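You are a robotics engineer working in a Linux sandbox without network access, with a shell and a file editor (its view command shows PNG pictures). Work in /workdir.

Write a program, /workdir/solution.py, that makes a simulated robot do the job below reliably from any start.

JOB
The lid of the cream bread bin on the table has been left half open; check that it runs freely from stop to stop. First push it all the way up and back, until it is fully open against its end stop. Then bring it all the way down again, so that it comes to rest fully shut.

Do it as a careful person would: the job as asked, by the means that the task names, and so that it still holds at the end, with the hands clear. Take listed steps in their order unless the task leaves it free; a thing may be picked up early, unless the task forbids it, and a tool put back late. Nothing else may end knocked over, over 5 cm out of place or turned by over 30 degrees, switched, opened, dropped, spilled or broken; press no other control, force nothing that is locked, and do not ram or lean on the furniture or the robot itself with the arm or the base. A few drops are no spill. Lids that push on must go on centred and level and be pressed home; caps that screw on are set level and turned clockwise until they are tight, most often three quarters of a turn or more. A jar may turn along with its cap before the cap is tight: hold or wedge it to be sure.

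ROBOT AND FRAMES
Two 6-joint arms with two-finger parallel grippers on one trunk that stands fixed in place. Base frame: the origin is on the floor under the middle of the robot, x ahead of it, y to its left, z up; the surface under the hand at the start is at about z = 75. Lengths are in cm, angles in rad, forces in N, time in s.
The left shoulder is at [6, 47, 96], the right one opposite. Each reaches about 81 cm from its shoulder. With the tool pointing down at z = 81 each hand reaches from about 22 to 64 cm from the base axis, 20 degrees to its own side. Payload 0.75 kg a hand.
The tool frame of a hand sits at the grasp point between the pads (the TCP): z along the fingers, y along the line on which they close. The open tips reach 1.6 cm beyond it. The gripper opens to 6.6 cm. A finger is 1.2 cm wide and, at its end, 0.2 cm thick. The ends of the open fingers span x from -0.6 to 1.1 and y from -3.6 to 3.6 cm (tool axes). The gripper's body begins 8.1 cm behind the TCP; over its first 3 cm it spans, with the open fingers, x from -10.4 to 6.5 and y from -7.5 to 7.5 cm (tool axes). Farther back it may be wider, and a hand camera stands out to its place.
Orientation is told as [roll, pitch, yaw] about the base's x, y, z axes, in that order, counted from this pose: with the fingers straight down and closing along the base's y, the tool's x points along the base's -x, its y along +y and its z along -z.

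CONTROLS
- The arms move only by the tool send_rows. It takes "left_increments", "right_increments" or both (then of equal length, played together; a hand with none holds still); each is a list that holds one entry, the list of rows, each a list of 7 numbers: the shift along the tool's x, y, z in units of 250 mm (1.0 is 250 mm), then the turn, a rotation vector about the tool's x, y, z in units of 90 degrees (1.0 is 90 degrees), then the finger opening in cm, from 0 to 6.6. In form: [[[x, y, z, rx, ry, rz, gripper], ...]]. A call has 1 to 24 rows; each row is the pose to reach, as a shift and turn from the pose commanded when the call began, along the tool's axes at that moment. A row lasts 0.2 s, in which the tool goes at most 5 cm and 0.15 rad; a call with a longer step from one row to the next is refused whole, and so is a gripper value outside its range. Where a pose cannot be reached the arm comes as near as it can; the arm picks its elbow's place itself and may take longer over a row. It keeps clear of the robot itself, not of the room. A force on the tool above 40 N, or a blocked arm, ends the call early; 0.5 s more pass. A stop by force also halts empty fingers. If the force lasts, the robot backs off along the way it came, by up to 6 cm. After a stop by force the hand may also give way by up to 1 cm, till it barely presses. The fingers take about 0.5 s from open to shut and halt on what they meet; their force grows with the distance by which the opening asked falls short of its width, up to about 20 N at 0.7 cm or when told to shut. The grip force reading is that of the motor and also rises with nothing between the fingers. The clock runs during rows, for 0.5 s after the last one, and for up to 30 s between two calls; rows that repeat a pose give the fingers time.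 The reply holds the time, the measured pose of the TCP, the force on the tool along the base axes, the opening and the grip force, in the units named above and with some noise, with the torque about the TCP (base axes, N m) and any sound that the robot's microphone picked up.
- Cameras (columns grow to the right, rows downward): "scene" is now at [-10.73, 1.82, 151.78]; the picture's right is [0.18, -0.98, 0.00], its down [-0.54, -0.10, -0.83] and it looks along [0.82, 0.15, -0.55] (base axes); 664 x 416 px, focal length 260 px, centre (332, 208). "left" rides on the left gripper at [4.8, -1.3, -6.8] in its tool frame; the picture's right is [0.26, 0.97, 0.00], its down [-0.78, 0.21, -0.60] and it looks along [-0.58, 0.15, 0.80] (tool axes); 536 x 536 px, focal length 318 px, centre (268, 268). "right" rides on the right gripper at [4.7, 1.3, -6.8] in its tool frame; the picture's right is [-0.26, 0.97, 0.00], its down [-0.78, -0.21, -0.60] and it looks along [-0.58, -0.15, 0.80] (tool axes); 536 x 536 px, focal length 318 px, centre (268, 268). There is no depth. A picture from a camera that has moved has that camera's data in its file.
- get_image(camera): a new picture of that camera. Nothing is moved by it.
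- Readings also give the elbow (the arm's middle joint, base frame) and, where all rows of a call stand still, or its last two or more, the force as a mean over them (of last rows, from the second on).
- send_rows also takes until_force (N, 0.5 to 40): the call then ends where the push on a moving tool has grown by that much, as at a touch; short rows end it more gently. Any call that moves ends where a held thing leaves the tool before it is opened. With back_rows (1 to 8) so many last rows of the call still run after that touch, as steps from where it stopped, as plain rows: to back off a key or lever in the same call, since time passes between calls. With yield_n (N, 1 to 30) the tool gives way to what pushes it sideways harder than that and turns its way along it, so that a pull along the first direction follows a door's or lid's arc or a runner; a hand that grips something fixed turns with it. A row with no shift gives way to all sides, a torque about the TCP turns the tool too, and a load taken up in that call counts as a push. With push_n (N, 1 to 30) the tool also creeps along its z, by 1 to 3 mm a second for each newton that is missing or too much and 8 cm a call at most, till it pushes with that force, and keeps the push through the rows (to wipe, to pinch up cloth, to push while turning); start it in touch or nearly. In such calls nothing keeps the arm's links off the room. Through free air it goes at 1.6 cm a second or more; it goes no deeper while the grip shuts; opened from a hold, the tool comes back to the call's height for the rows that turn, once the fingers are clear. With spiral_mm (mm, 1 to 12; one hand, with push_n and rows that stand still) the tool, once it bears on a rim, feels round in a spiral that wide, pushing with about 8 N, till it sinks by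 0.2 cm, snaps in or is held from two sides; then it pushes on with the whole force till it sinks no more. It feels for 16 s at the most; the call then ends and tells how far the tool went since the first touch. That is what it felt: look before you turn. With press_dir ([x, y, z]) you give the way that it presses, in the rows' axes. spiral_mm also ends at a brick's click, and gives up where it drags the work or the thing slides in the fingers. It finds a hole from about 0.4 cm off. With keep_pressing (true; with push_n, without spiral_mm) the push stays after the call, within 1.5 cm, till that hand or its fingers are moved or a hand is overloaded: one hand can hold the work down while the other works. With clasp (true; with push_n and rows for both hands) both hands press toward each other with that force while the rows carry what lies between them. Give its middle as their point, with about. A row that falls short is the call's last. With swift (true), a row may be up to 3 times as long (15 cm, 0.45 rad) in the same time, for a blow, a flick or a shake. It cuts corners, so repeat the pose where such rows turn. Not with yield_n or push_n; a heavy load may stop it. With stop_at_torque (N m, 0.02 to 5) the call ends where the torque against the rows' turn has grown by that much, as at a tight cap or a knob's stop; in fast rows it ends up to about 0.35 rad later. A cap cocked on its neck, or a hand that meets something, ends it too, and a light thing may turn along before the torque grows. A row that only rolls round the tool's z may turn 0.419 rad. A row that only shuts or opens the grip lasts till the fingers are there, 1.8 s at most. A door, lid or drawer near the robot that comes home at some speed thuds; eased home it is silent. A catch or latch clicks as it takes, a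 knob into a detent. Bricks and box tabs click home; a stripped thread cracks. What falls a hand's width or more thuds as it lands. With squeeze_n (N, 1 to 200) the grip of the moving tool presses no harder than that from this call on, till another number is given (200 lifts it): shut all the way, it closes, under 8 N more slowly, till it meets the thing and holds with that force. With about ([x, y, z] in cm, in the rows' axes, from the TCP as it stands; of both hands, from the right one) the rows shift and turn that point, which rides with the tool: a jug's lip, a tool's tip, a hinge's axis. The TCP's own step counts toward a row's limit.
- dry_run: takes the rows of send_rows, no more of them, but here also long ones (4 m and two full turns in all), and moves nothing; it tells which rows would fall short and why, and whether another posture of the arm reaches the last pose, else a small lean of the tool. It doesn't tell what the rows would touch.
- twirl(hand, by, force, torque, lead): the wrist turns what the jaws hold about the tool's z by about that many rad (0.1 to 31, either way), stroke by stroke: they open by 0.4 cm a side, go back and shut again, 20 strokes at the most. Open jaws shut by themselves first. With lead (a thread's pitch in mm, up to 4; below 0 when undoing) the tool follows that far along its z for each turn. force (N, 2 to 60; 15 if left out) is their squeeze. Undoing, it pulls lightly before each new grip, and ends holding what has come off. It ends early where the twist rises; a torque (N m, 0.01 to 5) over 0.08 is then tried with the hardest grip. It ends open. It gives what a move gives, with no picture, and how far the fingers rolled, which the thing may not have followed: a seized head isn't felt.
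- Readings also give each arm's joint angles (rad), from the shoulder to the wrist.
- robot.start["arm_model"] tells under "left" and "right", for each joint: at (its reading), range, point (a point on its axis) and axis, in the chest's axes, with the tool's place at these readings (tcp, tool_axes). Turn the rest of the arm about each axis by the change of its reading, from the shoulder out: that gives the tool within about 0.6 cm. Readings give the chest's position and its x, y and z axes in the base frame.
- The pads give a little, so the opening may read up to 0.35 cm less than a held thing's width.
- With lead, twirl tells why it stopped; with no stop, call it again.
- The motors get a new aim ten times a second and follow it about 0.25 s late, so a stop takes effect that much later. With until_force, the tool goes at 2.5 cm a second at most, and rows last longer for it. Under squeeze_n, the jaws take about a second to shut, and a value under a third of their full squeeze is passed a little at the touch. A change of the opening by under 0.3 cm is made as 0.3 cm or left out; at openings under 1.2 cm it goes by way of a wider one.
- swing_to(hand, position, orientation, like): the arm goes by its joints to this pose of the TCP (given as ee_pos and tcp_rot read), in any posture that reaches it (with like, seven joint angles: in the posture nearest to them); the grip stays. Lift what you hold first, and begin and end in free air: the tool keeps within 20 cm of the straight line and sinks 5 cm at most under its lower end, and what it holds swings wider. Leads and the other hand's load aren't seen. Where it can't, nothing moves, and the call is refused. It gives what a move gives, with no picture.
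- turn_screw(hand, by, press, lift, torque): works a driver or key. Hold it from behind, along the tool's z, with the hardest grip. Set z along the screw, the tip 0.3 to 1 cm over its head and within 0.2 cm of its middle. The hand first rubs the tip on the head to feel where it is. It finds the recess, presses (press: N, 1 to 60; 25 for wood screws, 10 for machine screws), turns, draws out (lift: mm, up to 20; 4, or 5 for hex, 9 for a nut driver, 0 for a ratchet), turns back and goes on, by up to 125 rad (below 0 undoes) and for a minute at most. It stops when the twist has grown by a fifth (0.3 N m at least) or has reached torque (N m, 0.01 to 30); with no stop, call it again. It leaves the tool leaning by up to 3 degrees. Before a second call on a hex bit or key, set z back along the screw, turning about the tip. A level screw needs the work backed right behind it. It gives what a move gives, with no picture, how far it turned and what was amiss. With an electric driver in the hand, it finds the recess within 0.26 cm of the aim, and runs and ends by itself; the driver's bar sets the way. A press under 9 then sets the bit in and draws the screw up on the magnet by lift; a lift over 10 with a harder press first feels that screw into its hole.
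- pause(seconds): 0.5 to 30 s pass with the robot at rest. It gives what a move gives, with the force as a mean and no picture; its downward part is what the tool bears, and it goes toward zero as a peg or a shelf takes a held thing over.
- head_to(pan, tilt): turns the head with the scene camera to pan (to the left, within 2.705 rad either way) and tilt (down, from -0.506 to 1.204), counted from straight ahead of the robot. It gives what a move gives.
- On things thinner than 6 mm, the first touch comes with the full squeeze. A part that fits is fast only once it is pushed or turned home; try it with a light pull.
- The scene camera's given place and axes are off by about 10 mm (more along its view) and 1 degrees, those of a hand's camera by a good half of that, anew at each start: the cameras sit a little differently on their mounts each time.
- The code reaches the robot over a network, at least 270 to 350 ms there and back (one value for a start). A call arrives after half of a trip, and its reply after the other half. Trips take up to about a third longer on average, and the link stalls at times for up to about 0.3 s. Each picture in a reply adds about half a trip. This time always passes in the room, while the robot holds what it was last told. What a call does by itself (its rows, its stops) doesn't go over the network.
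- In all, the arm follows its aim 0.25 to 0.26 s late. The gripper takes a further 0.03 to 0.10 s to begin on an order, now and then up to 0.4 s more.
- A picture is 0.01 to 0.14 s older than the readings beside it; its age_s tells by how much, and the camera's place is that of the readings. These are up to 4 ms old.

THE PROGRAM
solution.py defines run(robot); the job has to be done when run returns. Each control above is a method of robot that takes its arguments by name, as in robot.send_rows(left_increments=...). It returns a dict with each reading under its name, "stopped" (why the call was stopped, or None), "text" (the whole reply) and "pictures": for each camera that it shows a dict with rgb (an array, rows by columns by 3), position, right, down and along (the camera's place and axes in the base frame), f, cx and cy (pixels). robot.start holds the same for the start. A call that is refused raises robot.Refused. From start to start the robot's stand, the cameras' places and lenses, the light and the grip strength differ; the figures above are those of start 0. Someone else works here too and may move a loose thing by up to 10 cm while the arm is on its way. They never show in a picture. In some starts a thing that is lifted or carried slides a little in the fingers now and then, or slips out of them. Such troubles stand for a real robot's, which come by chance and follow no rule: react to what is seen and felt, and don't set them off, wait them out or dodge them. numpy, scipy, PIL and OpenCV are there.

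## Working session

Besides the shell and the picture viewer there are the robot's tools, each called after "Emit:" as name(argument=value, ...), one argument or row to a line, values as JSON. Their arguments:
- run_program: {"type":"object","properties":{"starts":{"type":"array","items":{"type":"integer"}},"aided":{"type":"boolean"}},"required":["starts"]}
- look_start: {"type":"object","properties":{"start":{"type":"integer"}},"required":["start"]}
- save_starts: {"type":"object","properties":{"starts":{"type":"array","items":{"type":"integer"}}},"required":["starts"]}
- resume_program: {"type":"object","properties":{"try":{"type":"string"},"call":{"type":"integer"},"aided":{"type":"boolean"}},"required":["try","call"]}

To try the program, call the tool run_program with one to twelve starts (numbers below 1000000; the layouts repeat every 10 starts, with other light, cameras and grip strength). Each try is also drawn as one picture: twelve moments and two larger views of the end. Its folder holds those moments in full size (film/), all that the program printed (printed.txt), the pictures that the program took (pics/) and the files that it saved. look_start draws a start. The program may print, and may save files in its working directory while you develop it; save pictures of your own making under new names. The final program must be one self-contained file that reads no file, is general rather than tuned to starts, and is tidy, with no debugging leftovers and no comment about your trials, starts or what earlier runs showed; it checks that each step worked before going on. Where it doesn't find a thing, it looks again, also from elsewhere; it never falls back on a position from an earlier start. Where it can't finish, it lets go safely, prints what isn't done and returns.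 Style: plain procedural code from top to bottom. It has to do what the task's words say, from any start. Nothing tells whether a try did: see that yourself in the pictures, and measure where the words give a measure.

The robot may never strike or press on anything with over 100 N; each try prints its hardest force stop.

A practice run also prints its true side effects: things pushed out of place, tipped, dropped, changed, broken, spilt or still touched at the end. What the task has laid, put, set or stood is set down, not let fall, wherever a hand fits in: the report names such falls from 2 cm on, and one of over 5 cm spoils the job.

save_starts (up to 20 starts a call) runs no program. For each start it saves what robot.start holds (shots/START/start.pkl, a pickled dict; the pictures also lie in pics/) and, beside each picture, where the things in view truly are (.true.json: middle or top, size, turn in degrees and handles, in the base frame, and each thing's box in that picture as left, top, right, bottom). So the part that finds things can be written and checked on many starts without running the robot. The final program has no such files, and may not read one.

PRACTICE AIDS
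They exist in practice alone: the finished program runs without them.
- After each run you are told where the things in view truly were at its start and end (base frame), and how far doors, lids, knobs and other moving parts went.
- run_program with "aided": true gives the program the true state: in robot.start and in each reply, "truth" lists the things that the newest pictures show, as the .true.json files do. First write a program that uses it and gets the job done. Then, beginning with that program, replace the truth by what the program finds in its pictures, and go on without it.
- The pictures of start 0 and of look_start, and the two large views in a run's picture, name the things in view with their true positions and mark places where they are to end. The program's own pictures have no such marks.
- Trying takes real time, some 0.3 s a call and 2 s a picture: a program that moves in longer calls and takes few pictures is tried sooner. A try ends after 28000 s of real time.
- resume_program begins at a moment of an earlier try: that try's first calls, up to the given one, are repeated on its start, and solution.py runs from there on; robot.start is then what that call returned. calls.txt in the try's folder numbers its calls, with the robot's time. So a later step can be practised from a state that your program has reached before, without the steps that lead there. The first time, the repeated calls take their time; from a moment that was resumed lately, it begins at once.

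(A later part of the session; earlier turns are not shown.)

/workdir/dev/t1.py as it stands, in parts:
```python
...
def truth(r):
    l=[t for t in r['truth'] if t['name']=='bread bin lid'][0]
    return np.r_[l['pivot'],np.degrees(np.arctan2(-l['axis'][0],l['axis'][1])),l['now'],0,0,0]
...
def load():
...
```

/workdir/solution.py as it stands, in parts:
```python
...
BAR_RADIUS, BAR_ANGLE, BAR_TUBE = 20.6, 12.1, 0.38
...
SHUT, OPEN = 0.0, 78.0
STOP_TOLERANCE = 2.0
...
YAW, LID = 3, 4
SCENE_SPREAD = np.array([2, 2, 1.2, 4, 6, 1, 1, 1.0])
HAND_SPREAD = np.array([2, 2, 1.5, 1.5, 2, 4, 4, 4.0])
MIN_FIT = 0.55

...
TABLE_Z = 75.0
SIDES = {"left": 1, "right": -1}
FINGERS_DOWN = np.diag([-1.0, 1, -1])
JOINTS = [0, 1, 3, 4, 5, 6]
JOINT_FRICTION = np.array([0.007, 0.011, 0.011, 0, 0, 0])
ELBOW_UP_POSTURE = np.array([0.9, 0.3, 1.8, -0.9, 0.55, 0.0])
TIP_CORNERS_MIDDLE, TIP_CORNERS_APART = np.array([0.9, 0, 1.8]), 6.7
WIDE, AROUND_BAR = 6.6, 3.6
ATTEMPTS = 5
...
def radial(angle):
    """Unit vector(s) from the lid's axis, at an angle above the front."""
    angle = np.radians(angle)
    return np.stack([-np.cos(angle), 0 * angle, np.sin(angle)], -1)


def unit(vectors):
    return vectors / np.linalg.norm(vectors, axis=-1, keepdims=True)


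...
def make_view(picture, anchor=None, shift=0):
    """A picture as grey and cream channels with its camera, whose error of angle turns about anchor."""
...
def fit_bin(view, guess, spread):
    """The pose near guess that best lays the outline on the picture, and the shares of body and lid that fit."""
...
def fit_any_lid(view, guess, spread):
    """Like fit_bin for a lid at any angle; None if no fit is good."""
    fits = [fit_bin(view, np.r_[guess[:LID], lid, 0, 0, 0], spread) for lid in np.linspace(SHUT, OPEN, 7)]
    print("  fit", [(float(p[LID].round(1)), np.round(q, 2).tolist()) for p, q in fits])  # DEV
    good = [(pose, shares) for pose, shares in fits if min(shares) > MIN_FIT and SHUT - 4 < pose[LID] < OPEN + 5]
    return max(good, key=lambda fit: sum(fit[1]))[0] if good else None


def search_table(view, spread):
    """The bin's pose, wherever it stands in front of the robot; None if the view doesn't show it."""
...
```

```bash
cd /workdir/dev; cat > p3.py <<'E'
import sys,pickle,time,io,contextlib; sys.path.insert(0,'..')
from solution import *
from t1 import truth
np.set_printoptions(precision=2,suppress=True,linewidth=200)
rng=np.random.default_rng(int(sys.argv[1]))
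SP=np.array([2.5,2.5,1.5,1.5,2,4,4,4.])
for s in map(int,sys.argv[1:]):
    L=pickle.load(open(f'../runs/004_start{s}/log.pkl','rb'))
    for r in L:
        if r['tag'] not in ('pre20','pre11','near'): continue
        p=r['pictures']['right']; v=make_view(p,p['position']+8.4*p['along']); tr=truth(r)
        p0,sh0=fit_bin(v,tr,SP); out=[]
        for d in (3,3,4,5,7,10):
            a=rng.uniform(0,6.28); g=tr+np.r_[d*np.cos(a),d*np.sin(a),np.zeros(6)]
            p1,sh=fit_bin(v,g,SP); e=np.linalg.norm(p1[:3]-p0[:3])
            out.append('%d:%s'%(d,'ok' if e<0.5 else '%.1f[%.2f %.2f]'%(e,*sh)))
        print(s,r['tag'],np.round(sh0,2),' '.join(out),flush=True)
E
(OMP_NUM_THREADS=1 python p3.py 1 2 3 4 5 6 > /tmp/a.txt & OMP_NUM_THREADS=1 python p3.py 7 8 9 10 11 12 > /tmp/b.txt; wait); cat /tmp/a.txt /tmp/b.txt | sort -k2,2 -s
python - <<'E'
import pickle
d=pickle.load(open('../shots/0/start.pkl','rb'))
print(d['arm_model']['left']);print(d['arm_model']['right'])
E
```

```text
1 near [0.63 0.59] 3:ok 3:ok 4:ok 5:ok 7:ok 10:ok
2 near [0.65 0.86] 3:ok 3:ok 4:ok 5:ok 7:ok 10:ok
3 near [0.63 0.83] 3:ok 3:ok 4:ok 5:ok 7:ok 10:0.7[0.62 0.83]
4 near [0.62 0.81] 3:6.2[0.06 0.12] 3:ok 4:ok 5:ok 7:8.5[0.06 0.06] 10:ok
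5 near [0.61 0.78] 3:ok 3:ok 4:ok 5:ok 7:ok 10:ok
6 near [0.55 0.81] 3:ok 3:ok 4:ok 5:ok 7:ok 10:8.2[0.28 0.33]
7 near [0.65 0.88] 3:ok 3:ok 4:ok 5:ok 7:ok 10:0.6[0.66 0.83]
8 near [0.67 0.87] 3:ok 3:ok 4:ok 5:ok 7:ok 10:8.1[0.05 0.09]
9 near [0.64 0.79] 3:ok 3:ok 4:ok 5:ok 7:ok 10:ok
10 near [0.59 0.8 ] 3:ok 3:ok 4:ok 5:ok 7:ok 10:0.6[0.59 0.81]
11 near [0.78 0.66] 3:ok 3:ok 4:ok 5:ok 7:ok 10:10.4[0.04 0.23]
12 near [0.63 0.91] 3:ok 3:ok 4:ok 5:ok 7:ok 10:0.5[0.60 0.87]
1 pre11 [0.85 0.62] 3:ok 3:ok 4:ok 5:ok 7:ok 10:ok
2 pre11 [0.87 0.85] 3:ok 3:ok 4:ok 5:ok 7:ok 10:ok
3 pre11 [0.85 0.75] 3:ok 3:ok 4:ok 5:ok 7:ok 10:0.6[0.85 0.78]
4 pre11 [0.87 0.87] 3:ok 3:ok 4:ok 5:ok 7:ok 10:11.1[0.50 0.28]
5 pre11 [0.85 0.88] 3:ok 3:ok 4:ok 5:ok 7:ok 10:0.6[0.84 0.89]
6 pre11 [0.84 0.71] 3:ok 3:ok 4:ok 5:ok 7:ok 10:ok
7 pre11 [0.9  0.85] 3:ok 3:ok 4:ok 5:ok 7:ok 10:5.9[0.54 0.50]
8 pre11 [0.83 0.77] 3:ok 3:ok 4:ok 5:ok 7:ok 10:ok
9 pre11 [0.9  0.68] 3:ok 3:ok 4:ok 5:ok 7:ok 10:ok
10 pre11 [0.85 0.72] 3:ok 3:ok 4:ok 5:ok 7:ok 10:0.6[0.86 0.71]
11 pre11 [0.84 0.74] 3:ok 3:ok 4:ok 5:ok 7:ok 10:0.6[0.85 0.74]
12 pre11 [0.85 0.86] 3:ok 3:ok 4:ok 5:ok 7:ok 10:ok
1 pre20 [0.88 0.86] 3:ok 3:ok 4:ok 5:ok 7:0.7[0.88 0.85] 10:0.8[0.87 0.85]
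2 pre20 [0.87 0.85] 3:ok 3:ok 4:ok 5:0.6[0.88 0.84] 7:ok 10:0.5[0.88 0.87]
3 pre20 [0.88 0.89] 3:ok 3:ok 4:ok 5:ok 7:ok 10:1.1[0.86 0.84]
4 pre20 [0.89 0.89] 3:ok 3:ok 4:ok 5:0.5[0.89 0.90] 7:0.7[0.89 0.90] 10:0.6[0.88 0.89]
5 pre20 [0.94 0.97] 3:ok 3:ok 4:ok 5:ok 7:ok 10:0.8[0.94 0.94]
6 pre20 [0.89 0.94] 3:ok 3:ok 4:ok 5:ok 7:0.8[0.90 0.93] 10:0.9[0.89 0.93]
7 pre20 [0.91 0.91] 3:ok 3:ok 4:ok 5:ok 7:0.8[0.91 0.89] 10:1.0[0.93 0.89]
8 pre20 [0.9  0.82] 3:ok 3:ok 4:ok 5:ok 7:ok 10:ok
9 pre20 [0.89 0.89] 3:ok 3:ok 4:ok 5:ok 7:0.7[0.87 0.89] 10:1.0[0.89 0.87]
10 pre20 [0.89 0.81] 3:ok 3:ok 4:ok 5:ok 7:ok 10:ok
11 pre20 [0.89 0.8 ] 3:ok 3:ok 4:ok 5:0.6[0.90 0.78] 7:0.6[0.89 0.76] 10:1.0[0.89 0.74]
12 pre20 [0.86 0.86] 3:ok 3:ok 4:ok 5:ok 7:0.9[0.86 0.86] 10:1.1[0.86 0.83]
{'at': [1.07181, 0.40335, 0.0, 1.03254, 0.00052, 1.72177, 1.07128], 'range': [[-3.05433, 3.05433], [-1.81514, 1.22173], [0.0, 0.0], [0.03491, 3.10669], [-3.05433, 3.05433], [-1.8326, 2.19911], [-3.05433, 3.05433]], 'point': [[6.0, 47.0, -4.8], [6.0, 47.0, 0.0], [6.0, 47.0, 0.0], [14.26, 31.85, 25.26], [23.74, 14.45, 27.95], [28.48, 5.75, 29.29], [28.4, 5.89, 18.82]], 'axis': [[0.0, 0.0, -1.0], [0.8781, 0.4785, 0.0], [0.0, 0.0, 0.0], [0.8781, 0.4785, 0.0], [-0.4742, 0.8701, -0.1346], [0.8781, 0.4785, -0.0004], [0.0081, -0.0139, 0.9999]], 'slides': [False, False, False, False, False, False, False], 'tcp': [28.33, 6.03, 9.32], 'tool_axes': [[-1.0, -0.0002, 0.0073], [-0.0001, 0.9999, 0.0139], [-0.0073, 0.0139, -0.9999]]}
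{'at': [0.70948, 0.13352, 0.0, 1.42, -0.00035, 1.60047, 0.70825], 'range': [[-3.05433, 3.05433], [-1.81514, 1.22173], [0.0, 0.0], [0.03491, 3.10669], [-3.05433, 3.05433], [-1.8326, 2.19911], [-3.05433, 3.05433]], 'point': [[6.0, -47.0, -4.81], [6.0, -47.0, 0.0], [6.0, -47.0, 0.0], [13.51, -40.55, 28.94], [28.68, -27.53, 29.28], [36.27, -21.01, 29.46], [36.17, -21.1, 18.98]], 'axis': [[0.0, 0.0, 1.0], [-0.6514, 0.7587, 0.0], [0.0, 0.0, 0.0], [-0.6514, 0.7587, 0.0], [0.7586, 0.6513, 0.0172], [-0.6514, 0.7587, -0.0003], [-0.0093, -0.0083, -0.9999]], 'slides': [False, False, False, False, False, False, False], 'tcp': [36.09, -21.18, 9.48], 'tool_axes': [[-1.0, -0.0004, 0.0085], [-0.0004, 1.0, -0.0083], [-0.0085, -0.0083, -0.9999]]}
```

```bash
cd /workdir; sed -i 's/^MIN_FIT = 0.55/MIN_FIT = 0.45/; s/^HAND_SPREAD = .*/HAND_SPREAD = np.array([2.5, 2.5, 1.5, 1.5, 2, 4, 4, 4])/' solution.py; cat >> solution.py <<'E'


def camera_shift(pictures, tcp, axes):
    """How far the hand camera sits from its given place, from the dark fingertips that all its pictures share."""
    grey = cv2.GaussianBlur(np.max([picture["rgb"].mean(2) for picture in pictures], 0), (0, 0), 1)
    height, width = grey.shape
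    level = 0.6 * np.median(grey[height // 5:height // 2, 2 * width // 5:3 * width // 5])
    dark = cv2.morphologyEx((grey < level).astype(np.uint8), cv2.MORPH_OPEN, np.ones((5, 5)))
    _, labels, stats, _ = cv2.connectedComponentsWithStats(dark)
    rows, columns = np.nonzero((labels > 0) & (stats[labels, cv2.CC_STAT_AREA] > 5000))
    if not len(rows):
        return np.zeros(3)
    view = make_view(pictures[-1])
    rays = []
    for side in (-1, 1):
        corner = np.argmin(np.where(side * (columns - width / 2) > 0, 3 * rows + 2 * side * columns, np.inf))
        rays.append(np.r_[([columns[corner], rows[corner]] - view["centre"]) / view["f"], 1] @ view["axes"])
    depths = np.linalg.lstsq(np.c_[-rays[0], rays[1]], TIP_CORNERS_APART * axes[:, 1], rcond=None)[0]
    corners = view["place"] + depths[:, None] * rays
    shift = tcp + axes @ TIP_CORNERS_MIDDLE - corners.mean(0)
    mismatch = np.linalg.norm(corners[1] - corners[0] - TIP_CORNERS_APART * axes[:, 1])
    print("  shift", (axes.T @ shift).round(2), round(mismatch, 2))  # DEV
    return shift if mismatch < 0.5 and np.linalg.norm(shift) < 5 else np.zeros(3)


# ---------------------------------------------------------------- the arm

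def kinematics(robot, hand, angles):
    """The TCP, the tool's axes and the Jacobian at these angles of the six joints."""
    model = robot.start["arm_model"][hand]
    turn, shift = np.transpose(robot.start["chest axes"]), np.array(robot.start["chest position"])
    spins, points = [], []
    for joint, angle in zip(JOINTS, angles):
        axis, point = unit(np.array(model["axis"][joint])), np.array(model["point"][joint])
        spins.append(turn @ axis)
        points.append(shift + turn @ point)
        turn = turn @ Rotation.from_rotvec(axis * (angle - model["at"][joint])).as_matrix()
        shift = points[-1] - turn @ point
    tcp = shift + turn @ model["tcp"]
    return tcp, turn @ np.transpose(model["tool_axes"]), np.c_[np.cross(spins, tcp - points), spins].T


def solve_posture(robot, hand, point, axes):
    """Joint angles for a pose of the tool, and their margin (rad) from limits and straight joints."""
    angles = ELBOW_UP_POSTURE
    for _ in range(40):
        tcp, now, jacobian = kinematics(robot, hand, angles)
        error = np.r_[point - tcp, Rotation.from_matrix(axes @ now.T).as_rotvec()]
        if abs(error).max() < 0.005:
            low, high = np.array(robot.start["arm_model"][hand]["range"])[JOINTS].T
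            return angles, min(*(angles - low), *(high - angles), angles[2] - 0.45, abs(angles[4]))
        step = np.linalg.lstsq(jacobian, error, rcond=None)[0]
        angles = angles + step / max(1, abs(step).max() / 0.25)
    return angles, -np.inf


def tool_axes(hand, pitch, lean, yaw):
    """Fingers pitched down towards the bin, leaning along the bar away from their shoulder, closing across it."""
    forward, inward = -radial(pitch), -SIDES[hand] * Y
    cos, sin = np.cos(np.radians(lean)), np.sin(np.radians(lean))
    z, x = cos * forward + sin * inward, sin * forward - cos * inward
    return Rotation.from_euler("z", yaw, degrees=True).as_matrix() @ np.c_[x, np.cross(z, x), z]


def grip_point(arm, pose, lid, back=0.0):
    """Where the TCP holds the bar with the lid at an angle, or back cm short of it."""
    on_bar = BAR_RADIUS * radial(lid + BAR_ANGLE) + 1.5 * SIDES[arm["hand"]] * Y
    return pose[:3] + Rotation.from_euler("z", pose[YAW], degrees=True).apply(on_bar) - back * arm["axes"][:, 2]


def choose_arm(robot, pose):
    """The hand and the fixed tool axes that follow the whole arc most comfortably; None if none reaches."""
    best, best_rating = None, -np.inf
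    for hand in SIDES:
        for pitch in (46, 42, 38, 34):
            for lean in (12, 18, 24, 30):
                arm = {"hand": hand, "axes": tool_axes(hand, pitch, lean, pose[YAW]), "slack": np.zeros(6)}
                points = [grip_point(arm, pose, lid) for lid in np.linspace(OPEN + 4, SHUT - 4, 5)]
                margin = min(solve_posture(robot, hand, point, arm["axes"])[1] for point in points)
                rating = min(margin, 0.45) + 0.003 * (pitch - lean + SIDES[hand] * pose[1])
                if margin > 0.05 and rating > best_rating:
                    best, best_rating = arm, rating
                    note = hand, pitch, lean, margin  # DEV
    print("  arm", best and note)  # DEV
    return best


def swing(robot, arm, point):
    """Swings the hand through free air to point, into the posture that the arc needs."""
    posture = np.zeros(7)
    posture[JOINTS] = solve_posture(robot, arm["hand"], point, arm["axes"])[0]
    angles = Rotation.from_matrix(arm["axes"] @ FINGERS_DOWN).as_euler("xyz")
    reply = robot.swing_to(hand=arm["hand"], position=point.tolist(), orientation=angles.tolist(),
                           like=posture.tolist())
    return take_readings(arm, reply) and np.linalg.norm(arm["tcp"] - point) < 4


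def take_readings(arm, reply):
    """Notes the arm's readings; False if the move was stopped."""
    for key, name in (("tcp", "ee_pos"), ("turn", "tcp_rot"), ("joints", "joint angles"),
                      ("force", "contact_force"), ("width", "grip_width")):
        arm[key] = np.array(reply[f"{arm['hand']}_{name}"])
    trace(arm, reply)  # DEV
    return not reply["stopped"]


def step_along(robot, arm, shifts, opening):
    """Shifts the tool row by row, first taking up the friction of each joint that has to turn back."""
    jacobian = kinematics(robot, arm["hand"], arm["joints"][JOINTS])[2]
    turns = np.linalg.lstsq(jacobian, np.r_[shifts[-1], 0, 0, 0], rcond=None)[0]
    slack = np.clip(arm["slack"] + turns / 0.004, -1, 1)
    take_up = jacobian @ (JOINT_FRICTION * (slack - arm["slack"]))
    rows = [np.r_[(shift + take_up[:3]) @ arm["axes"] / 25, take_up[3:] @ arm["axes"] / (np.pi / 2), opening].tolist()
            for shift in shifts]
    reply = robot.send_rows(**{arm["hand"] + "_increments": [rows]})
    arm["slack"] = slack
    return take_readings(arm, reply)


def move_to(robot, arm, point, opening, tolerance=0.7):
    """Moves the TCP straight to point and corrects what it trails by; False if it doesn't get there."""
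    for _ in range(4):
        way = point - arm["tcp"]
        count = int(np.clip(np.linalg.norm(way) / 1.2 + 1, 2, 24))
        if not step_along(robot, arm, np.linspace(0, way, count + 1)[1:], opening):
            return False
        if np.linalg.norm(point - arm["tcp"]) < tolerance:
            return True
    return np.linalg.norm(point - arm["tcp"]) < tolerance + 0.5


def set_fingers(robot, arm, opening):
    return step_along(robot, arm, np.zeros((3, 3)), opening)


def holds_bar(arm):
    return 0.08 < arm["width"] < 1.4


def park(robot, hand):
    """Takes the hand high and to its own side, clear of the table and out of the head's view."""
    robot.swing_to(hand=hand, position=[26, 40 * SIDES[hand], TABLE_Z + 37], orientation=[0, 0, 0])


# ---------------------------------------------------------------- the steps of the job

def take_picture(robot, camera):
    return robot.get_image(camera=camera)["pictures"][camera]


def find_bin(robot):
    """Looks for the bin with the head turned several ways, then from either hand; None if it isn't found."""
    for pan, tilt in ((0, 0.8), (-0.4, 0.7), (0.4, 0.7)):
        robot.head_to(pan=pan, tilt=tilt)
        pose = search_table(make_view(take_picture(robot, "scene")), SCENE_SPREAD)
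        if pose is not None:
            return pose
    for hand, side in SIDES.items():
        arm = {"hand": hand, "axes": tool_axes(hand, 60, 12, 0)}
        if swing(robot, arm, np.array([28, 18 * side, TABLE_Z + 40])):
            view = make_view(take_picture(robot, hand), arm["tcp"])
            pose = search_table(view, np.maximum(SCENE_SPREAD, HAND_SPREAD))
        park(robot, hand)
        if pose is not None:
            return pose
    return None


def take_handle(robot, arm, pose):
    """Closes in on the bar under the hand camera and grips it. The bin's pose as the arm reads it, or None."""
    hand = arm["hand"]
    pose = np.r_[pose[:LID + 1], 0, 0, 0]
    watched = np.clip(pose[LID], 30, 45)
    pictures = [take_picture(robot, hand)]
    if not swing(robot, arm, grip_point(arm, pose, watched, 18)):
        return None
    for back in (18, 12, 8):
        if not move_to(robot, arm, grip_point(arm, pose, watched, back), WIDE, 1.5):
            return None
        pictures.append(take_picture(robot, hand))
        axes = Rotation.from_euler("xyz", arm["turn"]).as_matrix() @ FINGERS_DOWN
        view = make_view(pictures[-1], arm["tcp"], camera_shift(pictures, arm["tcp"], axes))
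        before, (pose, shares) = pose, fit_bin(view, pose, HAND_SPREAD)
        print("  hand fit", back, pose.round(2), np.round(shares, 2))  # DEV
        if min(shares) < MIN_FIT:
            return None
    if np.linalg.norm(pose[:3] - before[:3]) > 2:
        return None
    for back in (6, 2.5, 0):
        if not move_to(robot, arm, grip_point(arm, pose, pose[LID], back), AROUND_BAR, 0.3):
            return None
    if not (set_fingers(robot, arm, 0) and holds_bar(arm)):
        return None
    # Shutting rolls the lid a little and leaves the bar at some depth between the pads.
    angles = pose[LID] + np.linspace(-5, 5, 101)
    offsets = np.array([arm["tcp"] - grip_point(arm, pose, lid) for lid in angles])
    nearest = abs(offsets @ arm["axes"][:, 1]).argmin()
    pose[:3] += offsets[nearest]
    pose[LID] = angles[nearest]
    print("  gripped", pose.round(2), offsets[nearest].round(2))  # DEV
    return pose


def roll_to_stop(robot, arm, pose, stop):
    """Takes the held lid along its arc and feels for the stop in small steps. True once it bears on it."""
    way, overrun = (1, 5) if stop == OPEN else (-1, 9)
    for goal in (stop - 13 * way, stop - 5 * way):
        while abs(goal - pose[LID]) > 0.01:
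            angles = pose[LID] + np.linspace(0, np.clip(goal - pose[LID], -4, 4), 4)[1:]
            shifts = [grip_point(arm, pose, lid) - arm["tcp"] for lid in angles]
            pose[LID] = angles[-1]
            arm["goal"] = grip_point(arm, pose, pose[LID]); print("  lid %.1f" % pose[LID], end="")  # DEV
            if not (step_along(robot, arm, shifts, 0) and holds_bar(arm)):
                return False
            if np.linalg.norm(grip_point(arm, pose, pose[LID]) - arm["tcp"]) > 2:
                return False
    pushes = []
    for beyond in range(-4, overrun + 1):
        shift = grip_point(arm, pose, stop + way * beyond) - grip_point(arm, pose, pose[LID])
        pose[LID] = stop + way * beyond
        arm["goal"] = grip_point(arm, pose, pose[LID]); print("  lid %.1f" % pose[LID], end="")  # DEV
        if not (step_along(robot, arm, [shift / 2, shift], 0) and holds_bar(arm)):
            return False
        pushes.append(-arm["force"] @ unit(shift))
        print("      push %.1f" % pushes[-1])  # DEV
        if beyond >= 0 and pushes[-1] - min(pushes[-4:]) > 5:
            return True
    return False


def let_go(robot, arm):
    """Opens the fingers, draws them straight off the bar and takes the hand up and away."""
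    start = arm["tcp"]
    set_fingers(robot, arm, AROUND_BAR)
    for back in (1, 3, 8):
        move_to(robot, arm, start - back * arm["axes"][:, 2], AROUND_BAR, 1.0)
    move_to(robot, arm, np.r_[arm["tcp"][:2], max(arm["tcp"][2], TABLE_Z + 28)], WIDE, 3.0)
    park(robot, arm["hand"])


def run(robot):
    for hand in SIDES:
        park(robot, hand)
    opened = False
    for attempt in range(ATTEMPTS + 1):
        seen = find_bin(robot)
        if seen is None:
            break
        print(f"The lid stands at {seen[LID]:.0f} degrees.")
        if opened and seen[LID] < SHUT + STOP_TOLERANCE:
            print("Done: the lid ran up to its open stop and back, and rests shut.")
            return
        opened = opened or seen[LID] > OPEN - STOP_TOLERANCE
        arm = choose_arm(robot, seen)
        if arm is None or attempt == ATTEMPTS:
            break
        pose = take_handle(robot, arm, seen)
        if pose is not None and not opened:
            roll_to_stop(robot, arm, pose, OPEN)
            check = fit_any_lid(make_view(take_picture(robot, "scene")), seen, SCENE_SPREAD / 2)
            opened = check is not None and check[LID] > OPEN - STOP_TOLERANCE
        if pose is not None and opened and holds_bar(arm):
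            roll_to_stop(robot, arm, pose, SHUT)
        let_go(robot, arm)
    print("Not done: the lid was not seen " + ("shut." if opened else "at its open stop, and has not been shut."))


def trace(arm, reply):  # DEV
    d = {t["name"]: t for t in reply.get("truth", [])}  # DEV
    l, b = d.get("bread bin lid", {}), d.get("bread bin", {})  # DEV
    print("   t %.0f" % reply["t"], "tcp", arm["tcp"], "err", (arm["tcp"] - arm.pop("goal", arm["tcp"])).round(2), "F", arm["force"], "w", arm["width"], arm.get("slack", np.zeros(3))[:3].round(1), reply["stopped"] or "", "REACH" if "reach" in reply["text"] else "", "|", l.get("now"), l.get("handles") and (arm["tcp"] - l["handles"][0]).round(1), l.get("pivot"), b.get("yaw"), b.get("tilt"))  # DEV
E
cd dev; cat > k1.py <<'E'
import sys,pickle,time,types; sys.path.insert(0,'..')
from solution import *
np.set_printoptions(precision=2,suppress=True,linewidth=200)
robot=types.SimpleNamespace(start=pickle.load(open('../shots/0/start.pkl','rb')))
for p in ([54.5,-10,76,0],[59.5,-10,76,0],[64.5,-5,76,0],[66.5,-3,77,0],[52,-13,75,0],[48,-15,76,0],[54.5,-20,76,0],[60,-20,76,0],[60,-30,76,0],[64,5,76,0],[60,0,76,15],[60,-10,76,-15],[70,-5,76,0]):
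    t0=time.time(); pose=np.r_[p,35,0,0,0.]; print(p,end=''); arm=choose_arm(robot,pose)
    if arm:
        for lid,back in ((35,18),(82,0),(35,0),(-4,0),(0,8)): print('      ',lid,back,*solve_posture(robot,arm['hand'],grip_point(arm,pose,lid,back),arm['axes']))
print(time.time()-t0)
E
python k1.py
```

```text
[54.5, -10, 76, 0]  arm ('right', 46, 12, np.float64(0.5307851473661473))
       35 18 [ 1.27 -0.19  2.06 -0.81  0.94 -0.  ] 0.9405210068437302
       82 0 [ 0.71  0.49  1.38 -0.54  0.59 -0.59] 0.5887654130935296
       35 0 [ 0.98  0.27  1.95 -1.1   0.53  0.2 ] 0.5295538110704388
       -4 0 [ 1.14  0.52  2.12 -1.7   0.56  1.04] 0.5638861241872909
       0 8 [ 1.27  0.24  2.25 -1.38  0.64  0.78] 0.6393855225079406
[59.5, -10, 76, 0]  arm ('right', 46, 12, np.float64(0.466240287484114))
       35 18 [ 1.11 -0.13  1.99 -0.77  0.84 -0.14] 0.8362625296336323
       82 0 [ 0.65  0.63  1.14 -0.42  0.65 -0.77] 0.5889538126591564
       35 0 [ 0.88  0.35  1.82 -1.01  0.48  0.03] 0.48090490915872985
       -4 0 [ 1.01  0.56  2.02 -1.73  0.49  0.94] 0.49333497909391866
       0 8 [ 1.12  0.28  2.18 -1.43  0.56  0.7 ] 0.555103925033752
[64.5, -5, 76, 0]  arm ('right', 34, 18, np.float64(0.3823861156855525))
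       35 18 [ 1.1   0.    2.08 -1.3   0.63  0.32] 0.6262868547026653
       82 0 [ 0.66  0.84  0.88 -0.53  0.49 -0.73] 0.3823861156855525
       35 0 [ 0.87  0.53  1.66 -1.55  0.42  0.46] 0.41962849068610003
       -4 0 [ 0.99  0.73  1.83 -2.09  0.6   1.17] 0.4965903783897767
       0 8 [ 1.1   0.47  2.07 -1.95  0.65  1.11] 0.6502091113127247
[66.5, -3, 77, 0]  arm ('right', 34, 24, np.float64(0.16311950366333666))
       35 18 [ 0.99  0.    2.07 -1.37  0.43  0.32] 0.43364168230799405
       82 0 [ 0.63  0.97  0.61 -0.24  0.54 -1.03] 0.16311950366333666
       35 0 [ 0.83  0.56  1.56 -1.55  0.29  0.43] 0.2907046028608651
       -4 0 [ 0.94  0.74  1.76 -2.27  0.51  1.28] 0.48352564020774325
       0 8 [ 1.02  0.48  2.04 -2.18  0.56  1.25] 0.5570588888903594
[52, -13, 75, 0]  arm ('right', 46, 12, np.float64(0.4852885887929269))
       35 18 [ 1.33 -0.3   2.19 -0.84  0.96  0.07] 0.9138511428830505
       82 0 [ 0.7   0.38  1.6  -0.63  0.49 -0.5 ] 0.49216671950203617
       35 0 [ 1.    0.19  2.12 -1.24  0.5   0.37] 0.5044462061834665
       -4 0 [ 1.17  0.49  2.26 -1.84  0.6   1.24] 0.6015195264565942
       0 8 [ 1.32  0.19  2.39 -1.46  0.66  0.93] 0.6566086393199865
[48, -15, 76, 0]  arm ('right', 46, 12, np.float64(0.4743138923147713))
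       35 18 [ 1.48 -0.4   2.24 -0.83  1.1   0.14] 0.8622568081956414
       82 0 [ 0.72  0.24  1.79 -0.7   0.47 -0.41] 0.4743138923147713
       35 0 [ 1.07  0.07  2.25 -1.24  0.55  0.43] 0.5540563157205972
       -4 0 [ 1.28  0.41  2.39 -1.79  0.65  1.3 ] 0.6495275083199632
       0 8 [ 1.46  0.09  2.48 -1.36  0.73  0.95] 0.6263174232712112
[54.5, -20, 76, 0]  arm ('right', 46, 12, np.float64(0.3558010184996924))
       35 18 [ 1.11 -0.51  2.33 -0.74  0.87 -0.18] 0.7800907572208753
       82 0 [ 0.53  0.31  1.68 -0.43  0.41 -0.8 ] 0.40990412280454336
       35 0 [ 0.8   0.06  2.25 -1.31  0.36  0.3 ] 0.3610051223648721
       -4 0 [ 0.97  0.39  2.45 -2.19  0.58  1.43] 0.577676761098569
       0 8 [ 1.13  0.02  2.59 -1.68  0.56  0.99] 0.5180491950132375
[60, -20, 76, 0]  arm ('right', 46, 12, np.float64(0.29821696378876683))
       35 18 [ 0.89 -0.4   2.25 -0.66  0.71 -0.39] 0.7137539523766622
       82 0 [ 0.47  0.46  1.44 -0.28  0.48 -0.99] 0.47554049463403336
       35 0 [ 0.68  0.17  2.1  -1.17  0.29  0.07] 0.2932491835482426
       -4 0 [ 0.82  0.43  2.32 -2.28  0.49  1.37] 0.4864973458860912
       0 8 [ 0.93  0.09  2.49 -1.83  0.45  0.96] 0.4469081845312849
[60, -30, 76, 0]  arm ('right', 46, 12, np.float64(0.09625957906507651))
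       35 18 [ 0.49 -0.65  2.41 -0.25  0.61 -1.02] 0.613473967567733
       82 0 [ 0.26  0.34  1.62  0.06  0.38 -1.44] 0.38324203950098235
       35 0 [ 0.41  0.03  2.3  -1.26  0.08 -0.02] 0.08241859808468349
       -4 0 [ 0.52  0.35  2.55 -2.84  0.56  1.68] 0.20983307092410097
       0 8 [ 0.58 -0.08  2.73 -2.5   0.34  1.37] 0.3377424666784444
[64, 5, 76, 0]  arm ('left', 38, 18, np.float64(0.37855643450095877))
       35 18 [ 1.08 -0.01  2.02 -1.1   0.62  0.12] 0.6150008648752696
       82 0 [ 0.66  0.84  0.84 -0.41  0.57 -0.83] 0.37855643450095877
       35 0 [ 0.87  0.51  1.64 -1.32  0.4   0.27] 0.3955618347751456
       -4 0 [ 0.99  0.7   1.83 -2.    0.53  1.11] 0.5225848986381121
       0 8 [ 1.08  0.44  2.06 -1.85  0.57  1.01] 0.5687966500320493
[60, 0, 76, 15]  arm ('left', 46, 30, np.float64(0.367589767819212))
       35 18 [ 1.23  0.16  1.75 -0.94  0.77  0.26] 0.765155501335257
       82 0 [ 0.76  0.84  0.82 -0.42  0.66 -0.54] 0.367589767819212
       35 0 [ 1.03  0.64  1.37 -1.    0.55  0.23] 0.5496501270272396
       -4 0 [ 1.15  0.84  1.47 -1.45  0.55  0.83] 0.38093024109425655
       0 8 [ 1.24  0.59  1.71 -1.38  0.61  0.83] 0.6140333905790583
[60, -10, 76, -15]  arm ('right', 46, 12, np.float64(0.50393851131451))
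       35 18 [ 1.24  0.18  1.62 -0.81  1.16  0.12] 1.0428775797372438
       82 0 [ 0.7   0.7   1.02 -0.62  0.86 -0.41] 0.5200707847156162
       35 0 [ 0.98  0.52  1.54 -0.93  0.8   0.17] 0.7045850143959694
       -4 0 [ 1.12  0.72  1.66 -1.2   0.74  0.65] 0.50393851131451
       0 8 [ 1.23  0.5   1.77 -1.06  0.86  0.57] 0.7188292982234951
[70, -5, 76, 0]  arm None
0.4890623092651367
```

Emit:
run_program(
  starts=[20,21,22],
  aided=true,
)

```text
start 20: the program ran to its end; ended at 104 s after 71 calls; force stops 0; side effects: none; picture: runs/005_start20/film.png
truly, at the start (base frame, cm): bread bin lid middle [56.5, -10.0, 91.0], turned to 35.0 degrees (shut 0.0, open 78.0); bread slice middle [56.3, -17.1, 76.6]; bread bin middle [55.1, -10.0, 84.2], turned -90.0 degrees; pink bowl middle [51.5, 20.5, 77.5], turned -90.0 degrees; bread slice middle [56.1, -2.7, 76.6]
truly, at the end (base frame, cm): bread bin lid middle [47.6, -9.9, 86.6], turned to -0.0 degrees (shut 0.0, open 78.0); chocolate chip middle [47.8, -58.4, 77.3], turned -26.0 degrees; chocolate chip middle [48.9, -54.8, 76.0], turned -25.0 degrees; chocolate chip middle [50.2, -53.3, 76.0], turned -33.0 degrees
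truly, parts that move: bread bin lid turns from 0 (shut) to 78 (open) degrees: 35 at the start, -0 to 78 on the way, -0 at the end; kitchen scale tare button slides from 0 (shut) to 2 (open) mm: -0 at the start, -0 to -0 on the way, -0 at the end
 lid 3.0   t 80 tcp [ 39.17 -10.97  81.38] err [-0.33  0.25  0.  ] F [-4.5  8.   6.1] w 0.36 [1. 1. 1.]   | 5.4 [ 0.1 -1.1 -0.8] [58.7, -10.0, 76.0] -90.0 0
      push 4.7
  lid 2.0   t 81 tcp [ 39.08 -10.98  81.05] err [-0.33  0.25  0.02] F [-2.5  9.6  5.7] w 0.36 [1. 1. 1.]   | 4.5 [ 0.1 -1.1 -0.9] [58.7, -10.0, 76.0] -90.0 0
      push 4.9
  lid 1.0   t 82 tcp [ 38.95 -11.    80.67] err [-0.38  0.23 -0.01] F [-2.   8.5  6.7] w 0.36 [1. 1. 1.]   | 3.4 [ 0.1 -1.1 -0.8] [58.7, -10.0, 76.0] -90.0 0
      push 6.1
  lid 0.0   t 83 tcp [ 38.89 -10.99  80.37] err [-0.36  0.24  0.04] F [-4.7  8.6  6.6] w 0.36 [1. 1. 1.]   | 2.6 [ 0.1 -1.1 -0.8] [58.7, -10.0, 76.0] -90.0 0
      push 5.4
  lid -1.0   t 85 tcp [ 38.81 -11.02  80.01] err [-0.37  0.21  0.03] F [-3.1  9.   5.3] w 0.36 [1. 1. 1.]   | 1.6 [ 0.1 -1.1 -0.9] [58.7, -10.0, 76.0] -90.0 0
      push 4.6
  lid -2.0   t 86 tcp [ 38.69 -11.01  79.55] err [-0.42  0.22 -0.07] F [-4.4  8.6  4.9] w 0.36 [1. 1. 1.]   | 0.3 [ 0.1 -1.1 -0.9] [58.7, -10.0, 76.0] -90.0 0
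      push 4.0
  lid -3.0   t 87 tcp [ 38.7  -11.02  79.46] err [-0.35  0.21  0.19] F [-5.4  5.3  9.6] w 0.36 [1. 1. 1.]   | -0.0 [ 0.1 -1.1 -0.8] [58.7, -10.0, 76.0] -90.0 0
      push 8.6
  lid -4.0   t 88 tcp [ 38.82 -11.04  79.32] err [-0.18  0.19  0.41] F [-7.3  2.5 12.1] w 0.32 [1. 1. 1.]   | -0.0 [ 0.2 -1.1 -1. ] [58.7, -10.0, 76.0] -90.0 0
      push 10.9
   t 91 tcp [ 38.63 -10.97  79.26] err [0. 0. 0.] F [-2.7 -1.2 -1.6] w 3.56 [1. 1. 1.]   | -0.0 [ 0.  -1.1 -1. ] [58.7, -10.0, 76.0] -90.0 0
   t 92 tcp [ 38.55 -12.23  78.66] err [0. 0. 0.] F [  5.    9.9 -10.1] w 3.56 [ 1. -1.  1.]   | -0.0 [-0.1 -2.3 -1.6] [58.7, -10.0, 76.0] -90.0 0
   t 93 tcp [ 38.76 -11.23  80.07] err [0. 0. 0.] F [ 0.4 -2.5 -8.6] w 3.6 [ 1. -1. -1.]   | -0.0 [ 0.2 -1.3 -0.2] [58.7, -10.0, 76.0] -90.0 0
   t 94 tcp [ 36.69 -11.85  81.46] err [0. 0. 0.] F [ 6.8 10.7 -9.9] w 3.6 [ 1. -1.  1.]   | -0.0 [-1.9 -1.9  1.2] [58.7, -10.0, 76.0] -90.0 0
   t 96 tcp [ 33.51 -12.55  85.23] err [0. 0. 0.] F [ 7.4 11.2 -9.2] w 3.6 [ 1. -1.  1.]   | -0.0 [-5.1 -2.7  4.9] [58.7, -10.0, 76.0] -90.0 0
   t 100 tcp [ 33.91 -11.67 103.13] err [0. 0. 0.] F [-0.9  0.3 -8.5] w 6.6 [ 1. -1. -1.]   | -0.0 [-4.7 -1.8 22.8] [58.7, -10.0, 76.0] -90.0 0
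  fit [(0.4, [0.9, 0.48]), (0.5, [0.9, 0.5]), (28.8, [0.89, 0.13]), (42.7, [0.88, 0.13]), (64.9, [0.88, 0.23]), (80.9, [0.87, 0.52]), (81.1, [0.87, 0.52])]
The lid stands at 0 degrees.
Done: the lid ran up to its open stop and back, and rests shut.

start 21: the program ran to its end; ended at 100 s after 69 calls; force stops 0; side effects: none; picture: runs/005_start21/film.png
truly, at the start (base frame, cm): bread bin lid middle [51.5, -10.0, 91.0], turned to 35.0 degrees (shut 0.0, open 78.0); bread slice middle [51.3, -17.1, 76.6]; bread bin middle [50.1, -10.0, 84.2], turned -90.0 degrees; bread slice middle [51.1, -2.7, 76.6]; pink bowl middle [46.5, 20.5, 77.5], turned -90.0 degrees; yellow bowl middle [45.6, -56.3, 77.5], turned -90.0 degrees; chocolate chip middle [41.8, -57.5, 76.7], turned -122.0 degrees; chocolate chip middle [42.6, -57.2, 76.4], turned -18.0 degrees; chocolate chip middle [59.0, -47.7, 77.7], turned -166.0 degrees; chocolate chip middle [43.4, -57.7, 76.9], turned 67.0 degrees; chocolate chip middle [42.8, -58.4, 77.3], turned -26.0 degrees; chocolate chip middle [45.2, -56.2, 75.9], turned -179.0 degrees; chocolate chip middle [57.5, -49.2, 76.6], turned 155.0 degrees; chocolate chip middle [60.6, -47.2, 77.7], turned 117.0 degrees; chocolate chip middle [60.1, -47.9, 77.9], turned -147.0 degrees; chocolate chip middle [44.5, -57.4, 75.9], turned -32.0 degrees
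truly, at the end (base frame, cm): bread bin lid middle [42.8, -9.9, 86.6], turned to -0.0 degrees (shut 0.0, open 78.0); kitchen scale tare button middle [42.6, 38.0, 76.9], slid to -0.0 (shut 0.0, open 0.2); chocolate chip middle [41.8, -57.5, 76.7], turned -122.0 degrees; chocolate chip middle [42.8, -55.3, 76.0], turned -50.0 degrees; chocolate chip middle [42.8, -58.4, 77.3], turned -26.0 degrees; chocolate chip middle [42.6, -57.2, 76.4], turned -18.0 degrees; chocolate chip middle [45.2, -53.3, 76.0], turned -33.0 degrees; chocolate chip middle [43.4, -57.7, 76.9], turned 67.0 degrees; chocolate chip middle [43.9, -54.8, 76.0], turned -25.0 degrees; chocolate chip middle [42.7, -56.4, 76.0], turned 175.0 degrees; yellow bowl middle [45.6, -56.3, 77.5], turned -90.0 degrees; chocolate chip middle [45.2, -56.2, 75.9], turned -179.0 degrees; kitchen scale middle [51.2, 43.5, 75.9], turned -90.0 degrees; chocolate chip middle [44.6, -58.6, 76.2], turned 156.0 degrees; chocolate chip middle [46.2, -56.9, 75.9], turned -94.0 degrees; chocolate chip middle [44.8, -59.5, 76.0], turned -21.0 degrees
truly, parts that move: bread bin lid turns from 0 (shut) to 78 (open) degrees: 35 at the start, -0 to 78 on the way, -0 at the end; kitchen scale tare button slides from 0 (shut) to 2 (open) mm: -0 at the start, -0 to -0 on the way, -0 at the end
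.0] -90.0 0
  lid 5.0   t 76 tcp [ 34.64 -11.96  81.62] err [-0.12  0.04 -0.07] F [-3.9 -4.7  7.7] w 0.52 [1. 1. 1.]   | 5.3 [ 0.3 -2.2 -0.6] [53.9, -9.9, 76.0] -90.0 0
  lid 4.0   t 78 tcp [ 34.55 -11.94  81.17] err [-0.11  0.06 -0.18] F [-4.4 -5.9  7.5] w 0.52 [1. 1. 1.]   | 4.1 [ 0.4 -2.1 -0.6] [53.9, -9.9, 76.0] -90.0 0
      push 5.9
  lid 3.0   t 79 tcp [ 34.47 -11.95  80.94] err [-0.09  0.05 -0.06] F [-2.3 -4.8  6.4] w 0.52 [1. 1. 1.]   | 3.4 [ 0.4 -2.1 -0.6] [53.9, -9.9, 76.0] -90.0 0
      push 5.5
  lid 2.0   t 80 tcp [ 34.38 -11.96  80.57] err [-0.09  0.04 -0.08] F [-2.9 -8.4  7.1] w 0.52 [1. 1. 1.]   | 2.3 [ 0.4 -2.2 -0.5] [53.9, -9.9, 76.0] -90.0 0
      push 6.1
  lid 1.0   t 81 tcp [ 34.3  -11.98  80.14] err [-0.09  0.02 -0.16] F [-4.  -7.4  8. ] w 0.52 [1. 1. 1.]   | 1.1 [ 0.4 -2.2 -0.6] [53.9, -9.9, 76.0] -90.0 0
      push 6.8
  lid 0.0   t 82 tcp [ 34.24 -11.98  79.85] err [-0.07  0.02 -0.1 ] F [-1.6 -4.4  6.7] w 0.52 [1. 1. 1.]   | 0.3 [ 0.4 -2.2 -0.6] [53.9, -9.9, 76.0] -90.0 0
      push 6.2
  lid -1.0   t 83 tcp [ 34.23 -11.95  79.75] err [-0.01  0.05  0.15] F [-1.6 -6.5  9.2] w 0.49 [1. 1. 1.]   | -0.0 [ 0.4 -2.1 -0.5] [53.9, -9.9, 76.0] -90.0 0
      push 8.7
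  lid -2.0   t 85 tcp [ 34.27 -11.93  79.69] err [0.1  0.07 0.45] F [ -1.9 -10.   13.9] w 0.49 [1. 1. 1.]   | -0.0 [ 0.5 -2.1 -0.6] [53.9, -9.9, 76.0] -90.0 0
      push 13.3
   t 87 tcp [ 34.26 -11.97  79.65] err [0. 0. 0.] F [-3.1 -2.  -1.5] w 3.64 [1. 1. 1.]  REACH | -0.0 [ 0.5 -2.2 -0.6] [53.9, -9.9, 76.0] -90.0 0
   t 88 tcp [ 33.2  -11.49  79.66] err [0. 0. 0.] F [  6.5  12.4 -11.2] w 3.64 [ 1. -1.  1.]   | -0.0 [-0.6 -1.7 -0.6] [53.9, -9.9, 76.0] -90.0 0
   t 89 tcp [ 33.93 -12.52  80.41] err [0. 0. 0.] F [  4.5  12.6 -11.1] w 3.64 [-1. -1.  1.]   | -0.0 [ 0.1 -2.7  0.1] [53.9, -9.9, 76.0] -90.0 0
   t 90 tcp [ 31.89 -12.13  81.89] err [0. 0. 0.] F [ 6.3 11.6 -9.9] w 3.64 [ 1. -1.  1.]   | -0.0 [-1.9 -2.3  1.6] [53.9, -9.9, 76.0] -90.0 0
   t 92 tcp [ 29.   -13.61  85.34] err [0. 0. 0.] F [ 6.2 11.4 -9.5] w 3.64 [ 1. -1.  1.]   | -0.0 [-4.8 -3.8  5. ] [53.9, -9.9, 76.0] -90.0 0
   t 96 tcp [ 29.18 -13.31 103.3 ] err [0. 0. 0.] F [  0.5   1.1 -10.3] w 6.6 [ 1. -1. -1.]   | -0.0 [-4.6 -3.5 23. ] [53.9, -9.9, 76.0] -90.0 0
  fit [(-1.1, [0.99, 0.72]), (8.5, [0.98, 0.31]), (36.8, [0.98, 0.08]), (41.1, [0.98, 0.11]), (43.3, [0.98, 0.13]), (81.2, [0.98, 0.51]), (94.3, [0.98, 0.66])]
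The lid stands at -1 degrees.
Done: the lid ran up to its open stop and back, and rests shut.

start 22: the program ran to its end; ended at 107 s after 70 calls; force stops 0; side effects: none; picture: runs/005_start22/film.png
truly, at the start (base frame, cm): bread bin lid middle [61.5, -5.0, 91.0], turned to 35.0 degrees (shut 0.0, open 78.0); pink bowl middle [56.5, 25.5, 77.5], turned -90.0 degrees; bread slice middle [61.1, 2.3, 76.6]; bread bin middle [60.1, -5.0, 84.2], turned -90.0 degrees
truly, at the end (base frame, cm): bread bin lid middle [52.3, -5.1, 86.6], turned to -0.0 degrees (shut 0.0, open 78.0)
truly, parts that move: bread bin lid turns from 0 (shut) to 78 (open) degrees: 35 at the start, -0 to 78 on the way, -0 at the end; kitchen scale tare button slides from 0 (shut) to 2 (open) mm: -0 at the start, -0 to -0 on the way, -0 at the end
76.0] -90.0 0
      push 6.3
  lid 3.0   t 81 tcp [43.89 -6.03 81.07] err [-0.34  0.21 -0.15] F [-4.1 -1.5  6.5] w 0.34 [1. 1. 1.]   | 4.7 [ 0.3 -0.9 -0.8] [63.3, -5.0, 76.0] -90.0 0
      push 5.1
  lid 2.0   t 82 tcp [43.8  -6.03 80.76] err [-0.34  0.21 -0.11] F [-2.3 -1.6  6.1] w 0.34 [1. 1. 1.]   | 3.8 [ 0.3 -0.9 -0.8] [63.3, -5.0, 76.0] -90.0 0
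      push 5.3
  lid 1.0   t 84 tcp [43.69 -6.04 80.25] err [-0.36  0.2  -0.27] F [-3.4 -1.1  6.8] w 0.34 [1. 1. 1.]   | 2.4 [ 0.3 -0.9 -1. ] [63.3, -5.0, 76.0] -90.0 0
      push 5.8
  lid 0.0   t 85 tcp [43.65 -6.04 80.07] err [-0.32  0.2  -0.1 ] F [0.9 1.7 6.3] w 0.34 [1. 1. 1.]   | 1.9 [ 0.2 -0.9 -0.9] [63.3, -5.0, 76.0] -90.0 0
      push 6.4
  lid -1.0   t 86 tcp [43.58 -6.04 79.78] err [-0.32  0.21 -0.04] F [-0.1  0.3  6.1] w 0.34 [1. 1. 1.]   | 1.0 [ 0.3 -0.9 -0.9] [63.3, -5.0, 76.0] -90.0 0
      push 6.0
  lid -2.0   t 88 tcp [43.52 -6.05 79.42] err [-0.31  0.2  -0.04] F [-1.   0.3  6.9] w 0.34 [1.  1.  0.9]   | -0.0 [ 0.3 -1.  -0.9] [63.3, -5.0, 76.0] -90.0 0
      push 6.6
  lid -3.0   t 89 tcp [43.54 -6.05 79.41] err [-0.23  0.2   0.3 ] F [-7.6 -7.5 10.9] w 0.32 [1.  1.  0.8]   | -0.0 [ 0.3 -1.  -0.9] [63.3, -5.0, 76.0] -90.0 0
      push 9.5
  lid -4.0   t 90 tcp [43.55 -6.05 79.4 ] err [-0.17  0.2   0.65] F [-10.5 -12.9  15.7] w 0.32 [1.  1.  0.6]   | -0.0 [ 0.3 -1.  -0.9] [63.3, -5.0, 76.0] -90.0 0
      push 13.9
   t 92 tcp [43.55 -6.05 79.41] err [0. 0. 0.] F [-0.4 -1.7  1.4] w 3.61 [1.  1.  0.6]   | -0.0 [ 0.3 -1.  -0.9] [63.3, -5.0, 76.0] -90.0 0
   t 94 tcp [42.8  -6.52 78.71] err [0. 0. 0.] F [ 7.5 11.4 -9.6] w 3.61 [ 1. -1.  1.]   | -0.0 [-0.4 -1.4 -1.6] [63.3, -5.0, 76.0] -90.0 0
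   t 95 tcp [42.89 -6.54 79.77] err [0. 0. 0.] F [  8.4  10.2 -12.2] w 3.61 [ 1. -1.  1.]   | -0.0 [-0.3 -1.4 -0.5] [63.3, -5.0, 76.0] -90.0 0
   t 96 tcp [41.2  -6.92 81.03] err [0. 0. 0.] F [ 8.4 11.3 -9.7] w 3.61 [ 1. -1.  1.]   | -0.0 [-2.  -1.8  0.7] [63.3, -5.0, 76.0] -90.0 0
   t 98 tcp [37.35 -8.54 84.  ] err [0. 0. 0.] F [ 7.6 11.5 -9.5] w 3.61 [ 1. -1.  1.]   | -0.0 [-5.9 -3.4  3.7] [63.3, -5.0, 76.0] -90.0 0
   t 102 tcp [ 37.46  -8.48 102.6 ] err [0. 0. 0.] F [ 2.8 -1.2 -9.2] w 6.59 [ 1. -1.  1.]   | -0.0 [-5.7 -3.4 22.3] [63.3, -5.0, 76.0] -90.0 0
  fit [(-0.9, [0.77, 0.72]), (22.4, [0.76, 0.02]), (28.1, [0.75, 0.08]), (66.9, [0.72, 0.55]), (67.1, [0.72, 0.58]), (67.4, [0.72, 0.62]), (74.0, [0.71, 0.54])]
The lid stands at -1 degrees.
Done: the lid ran up to its open stop and back, and rests shut.
```

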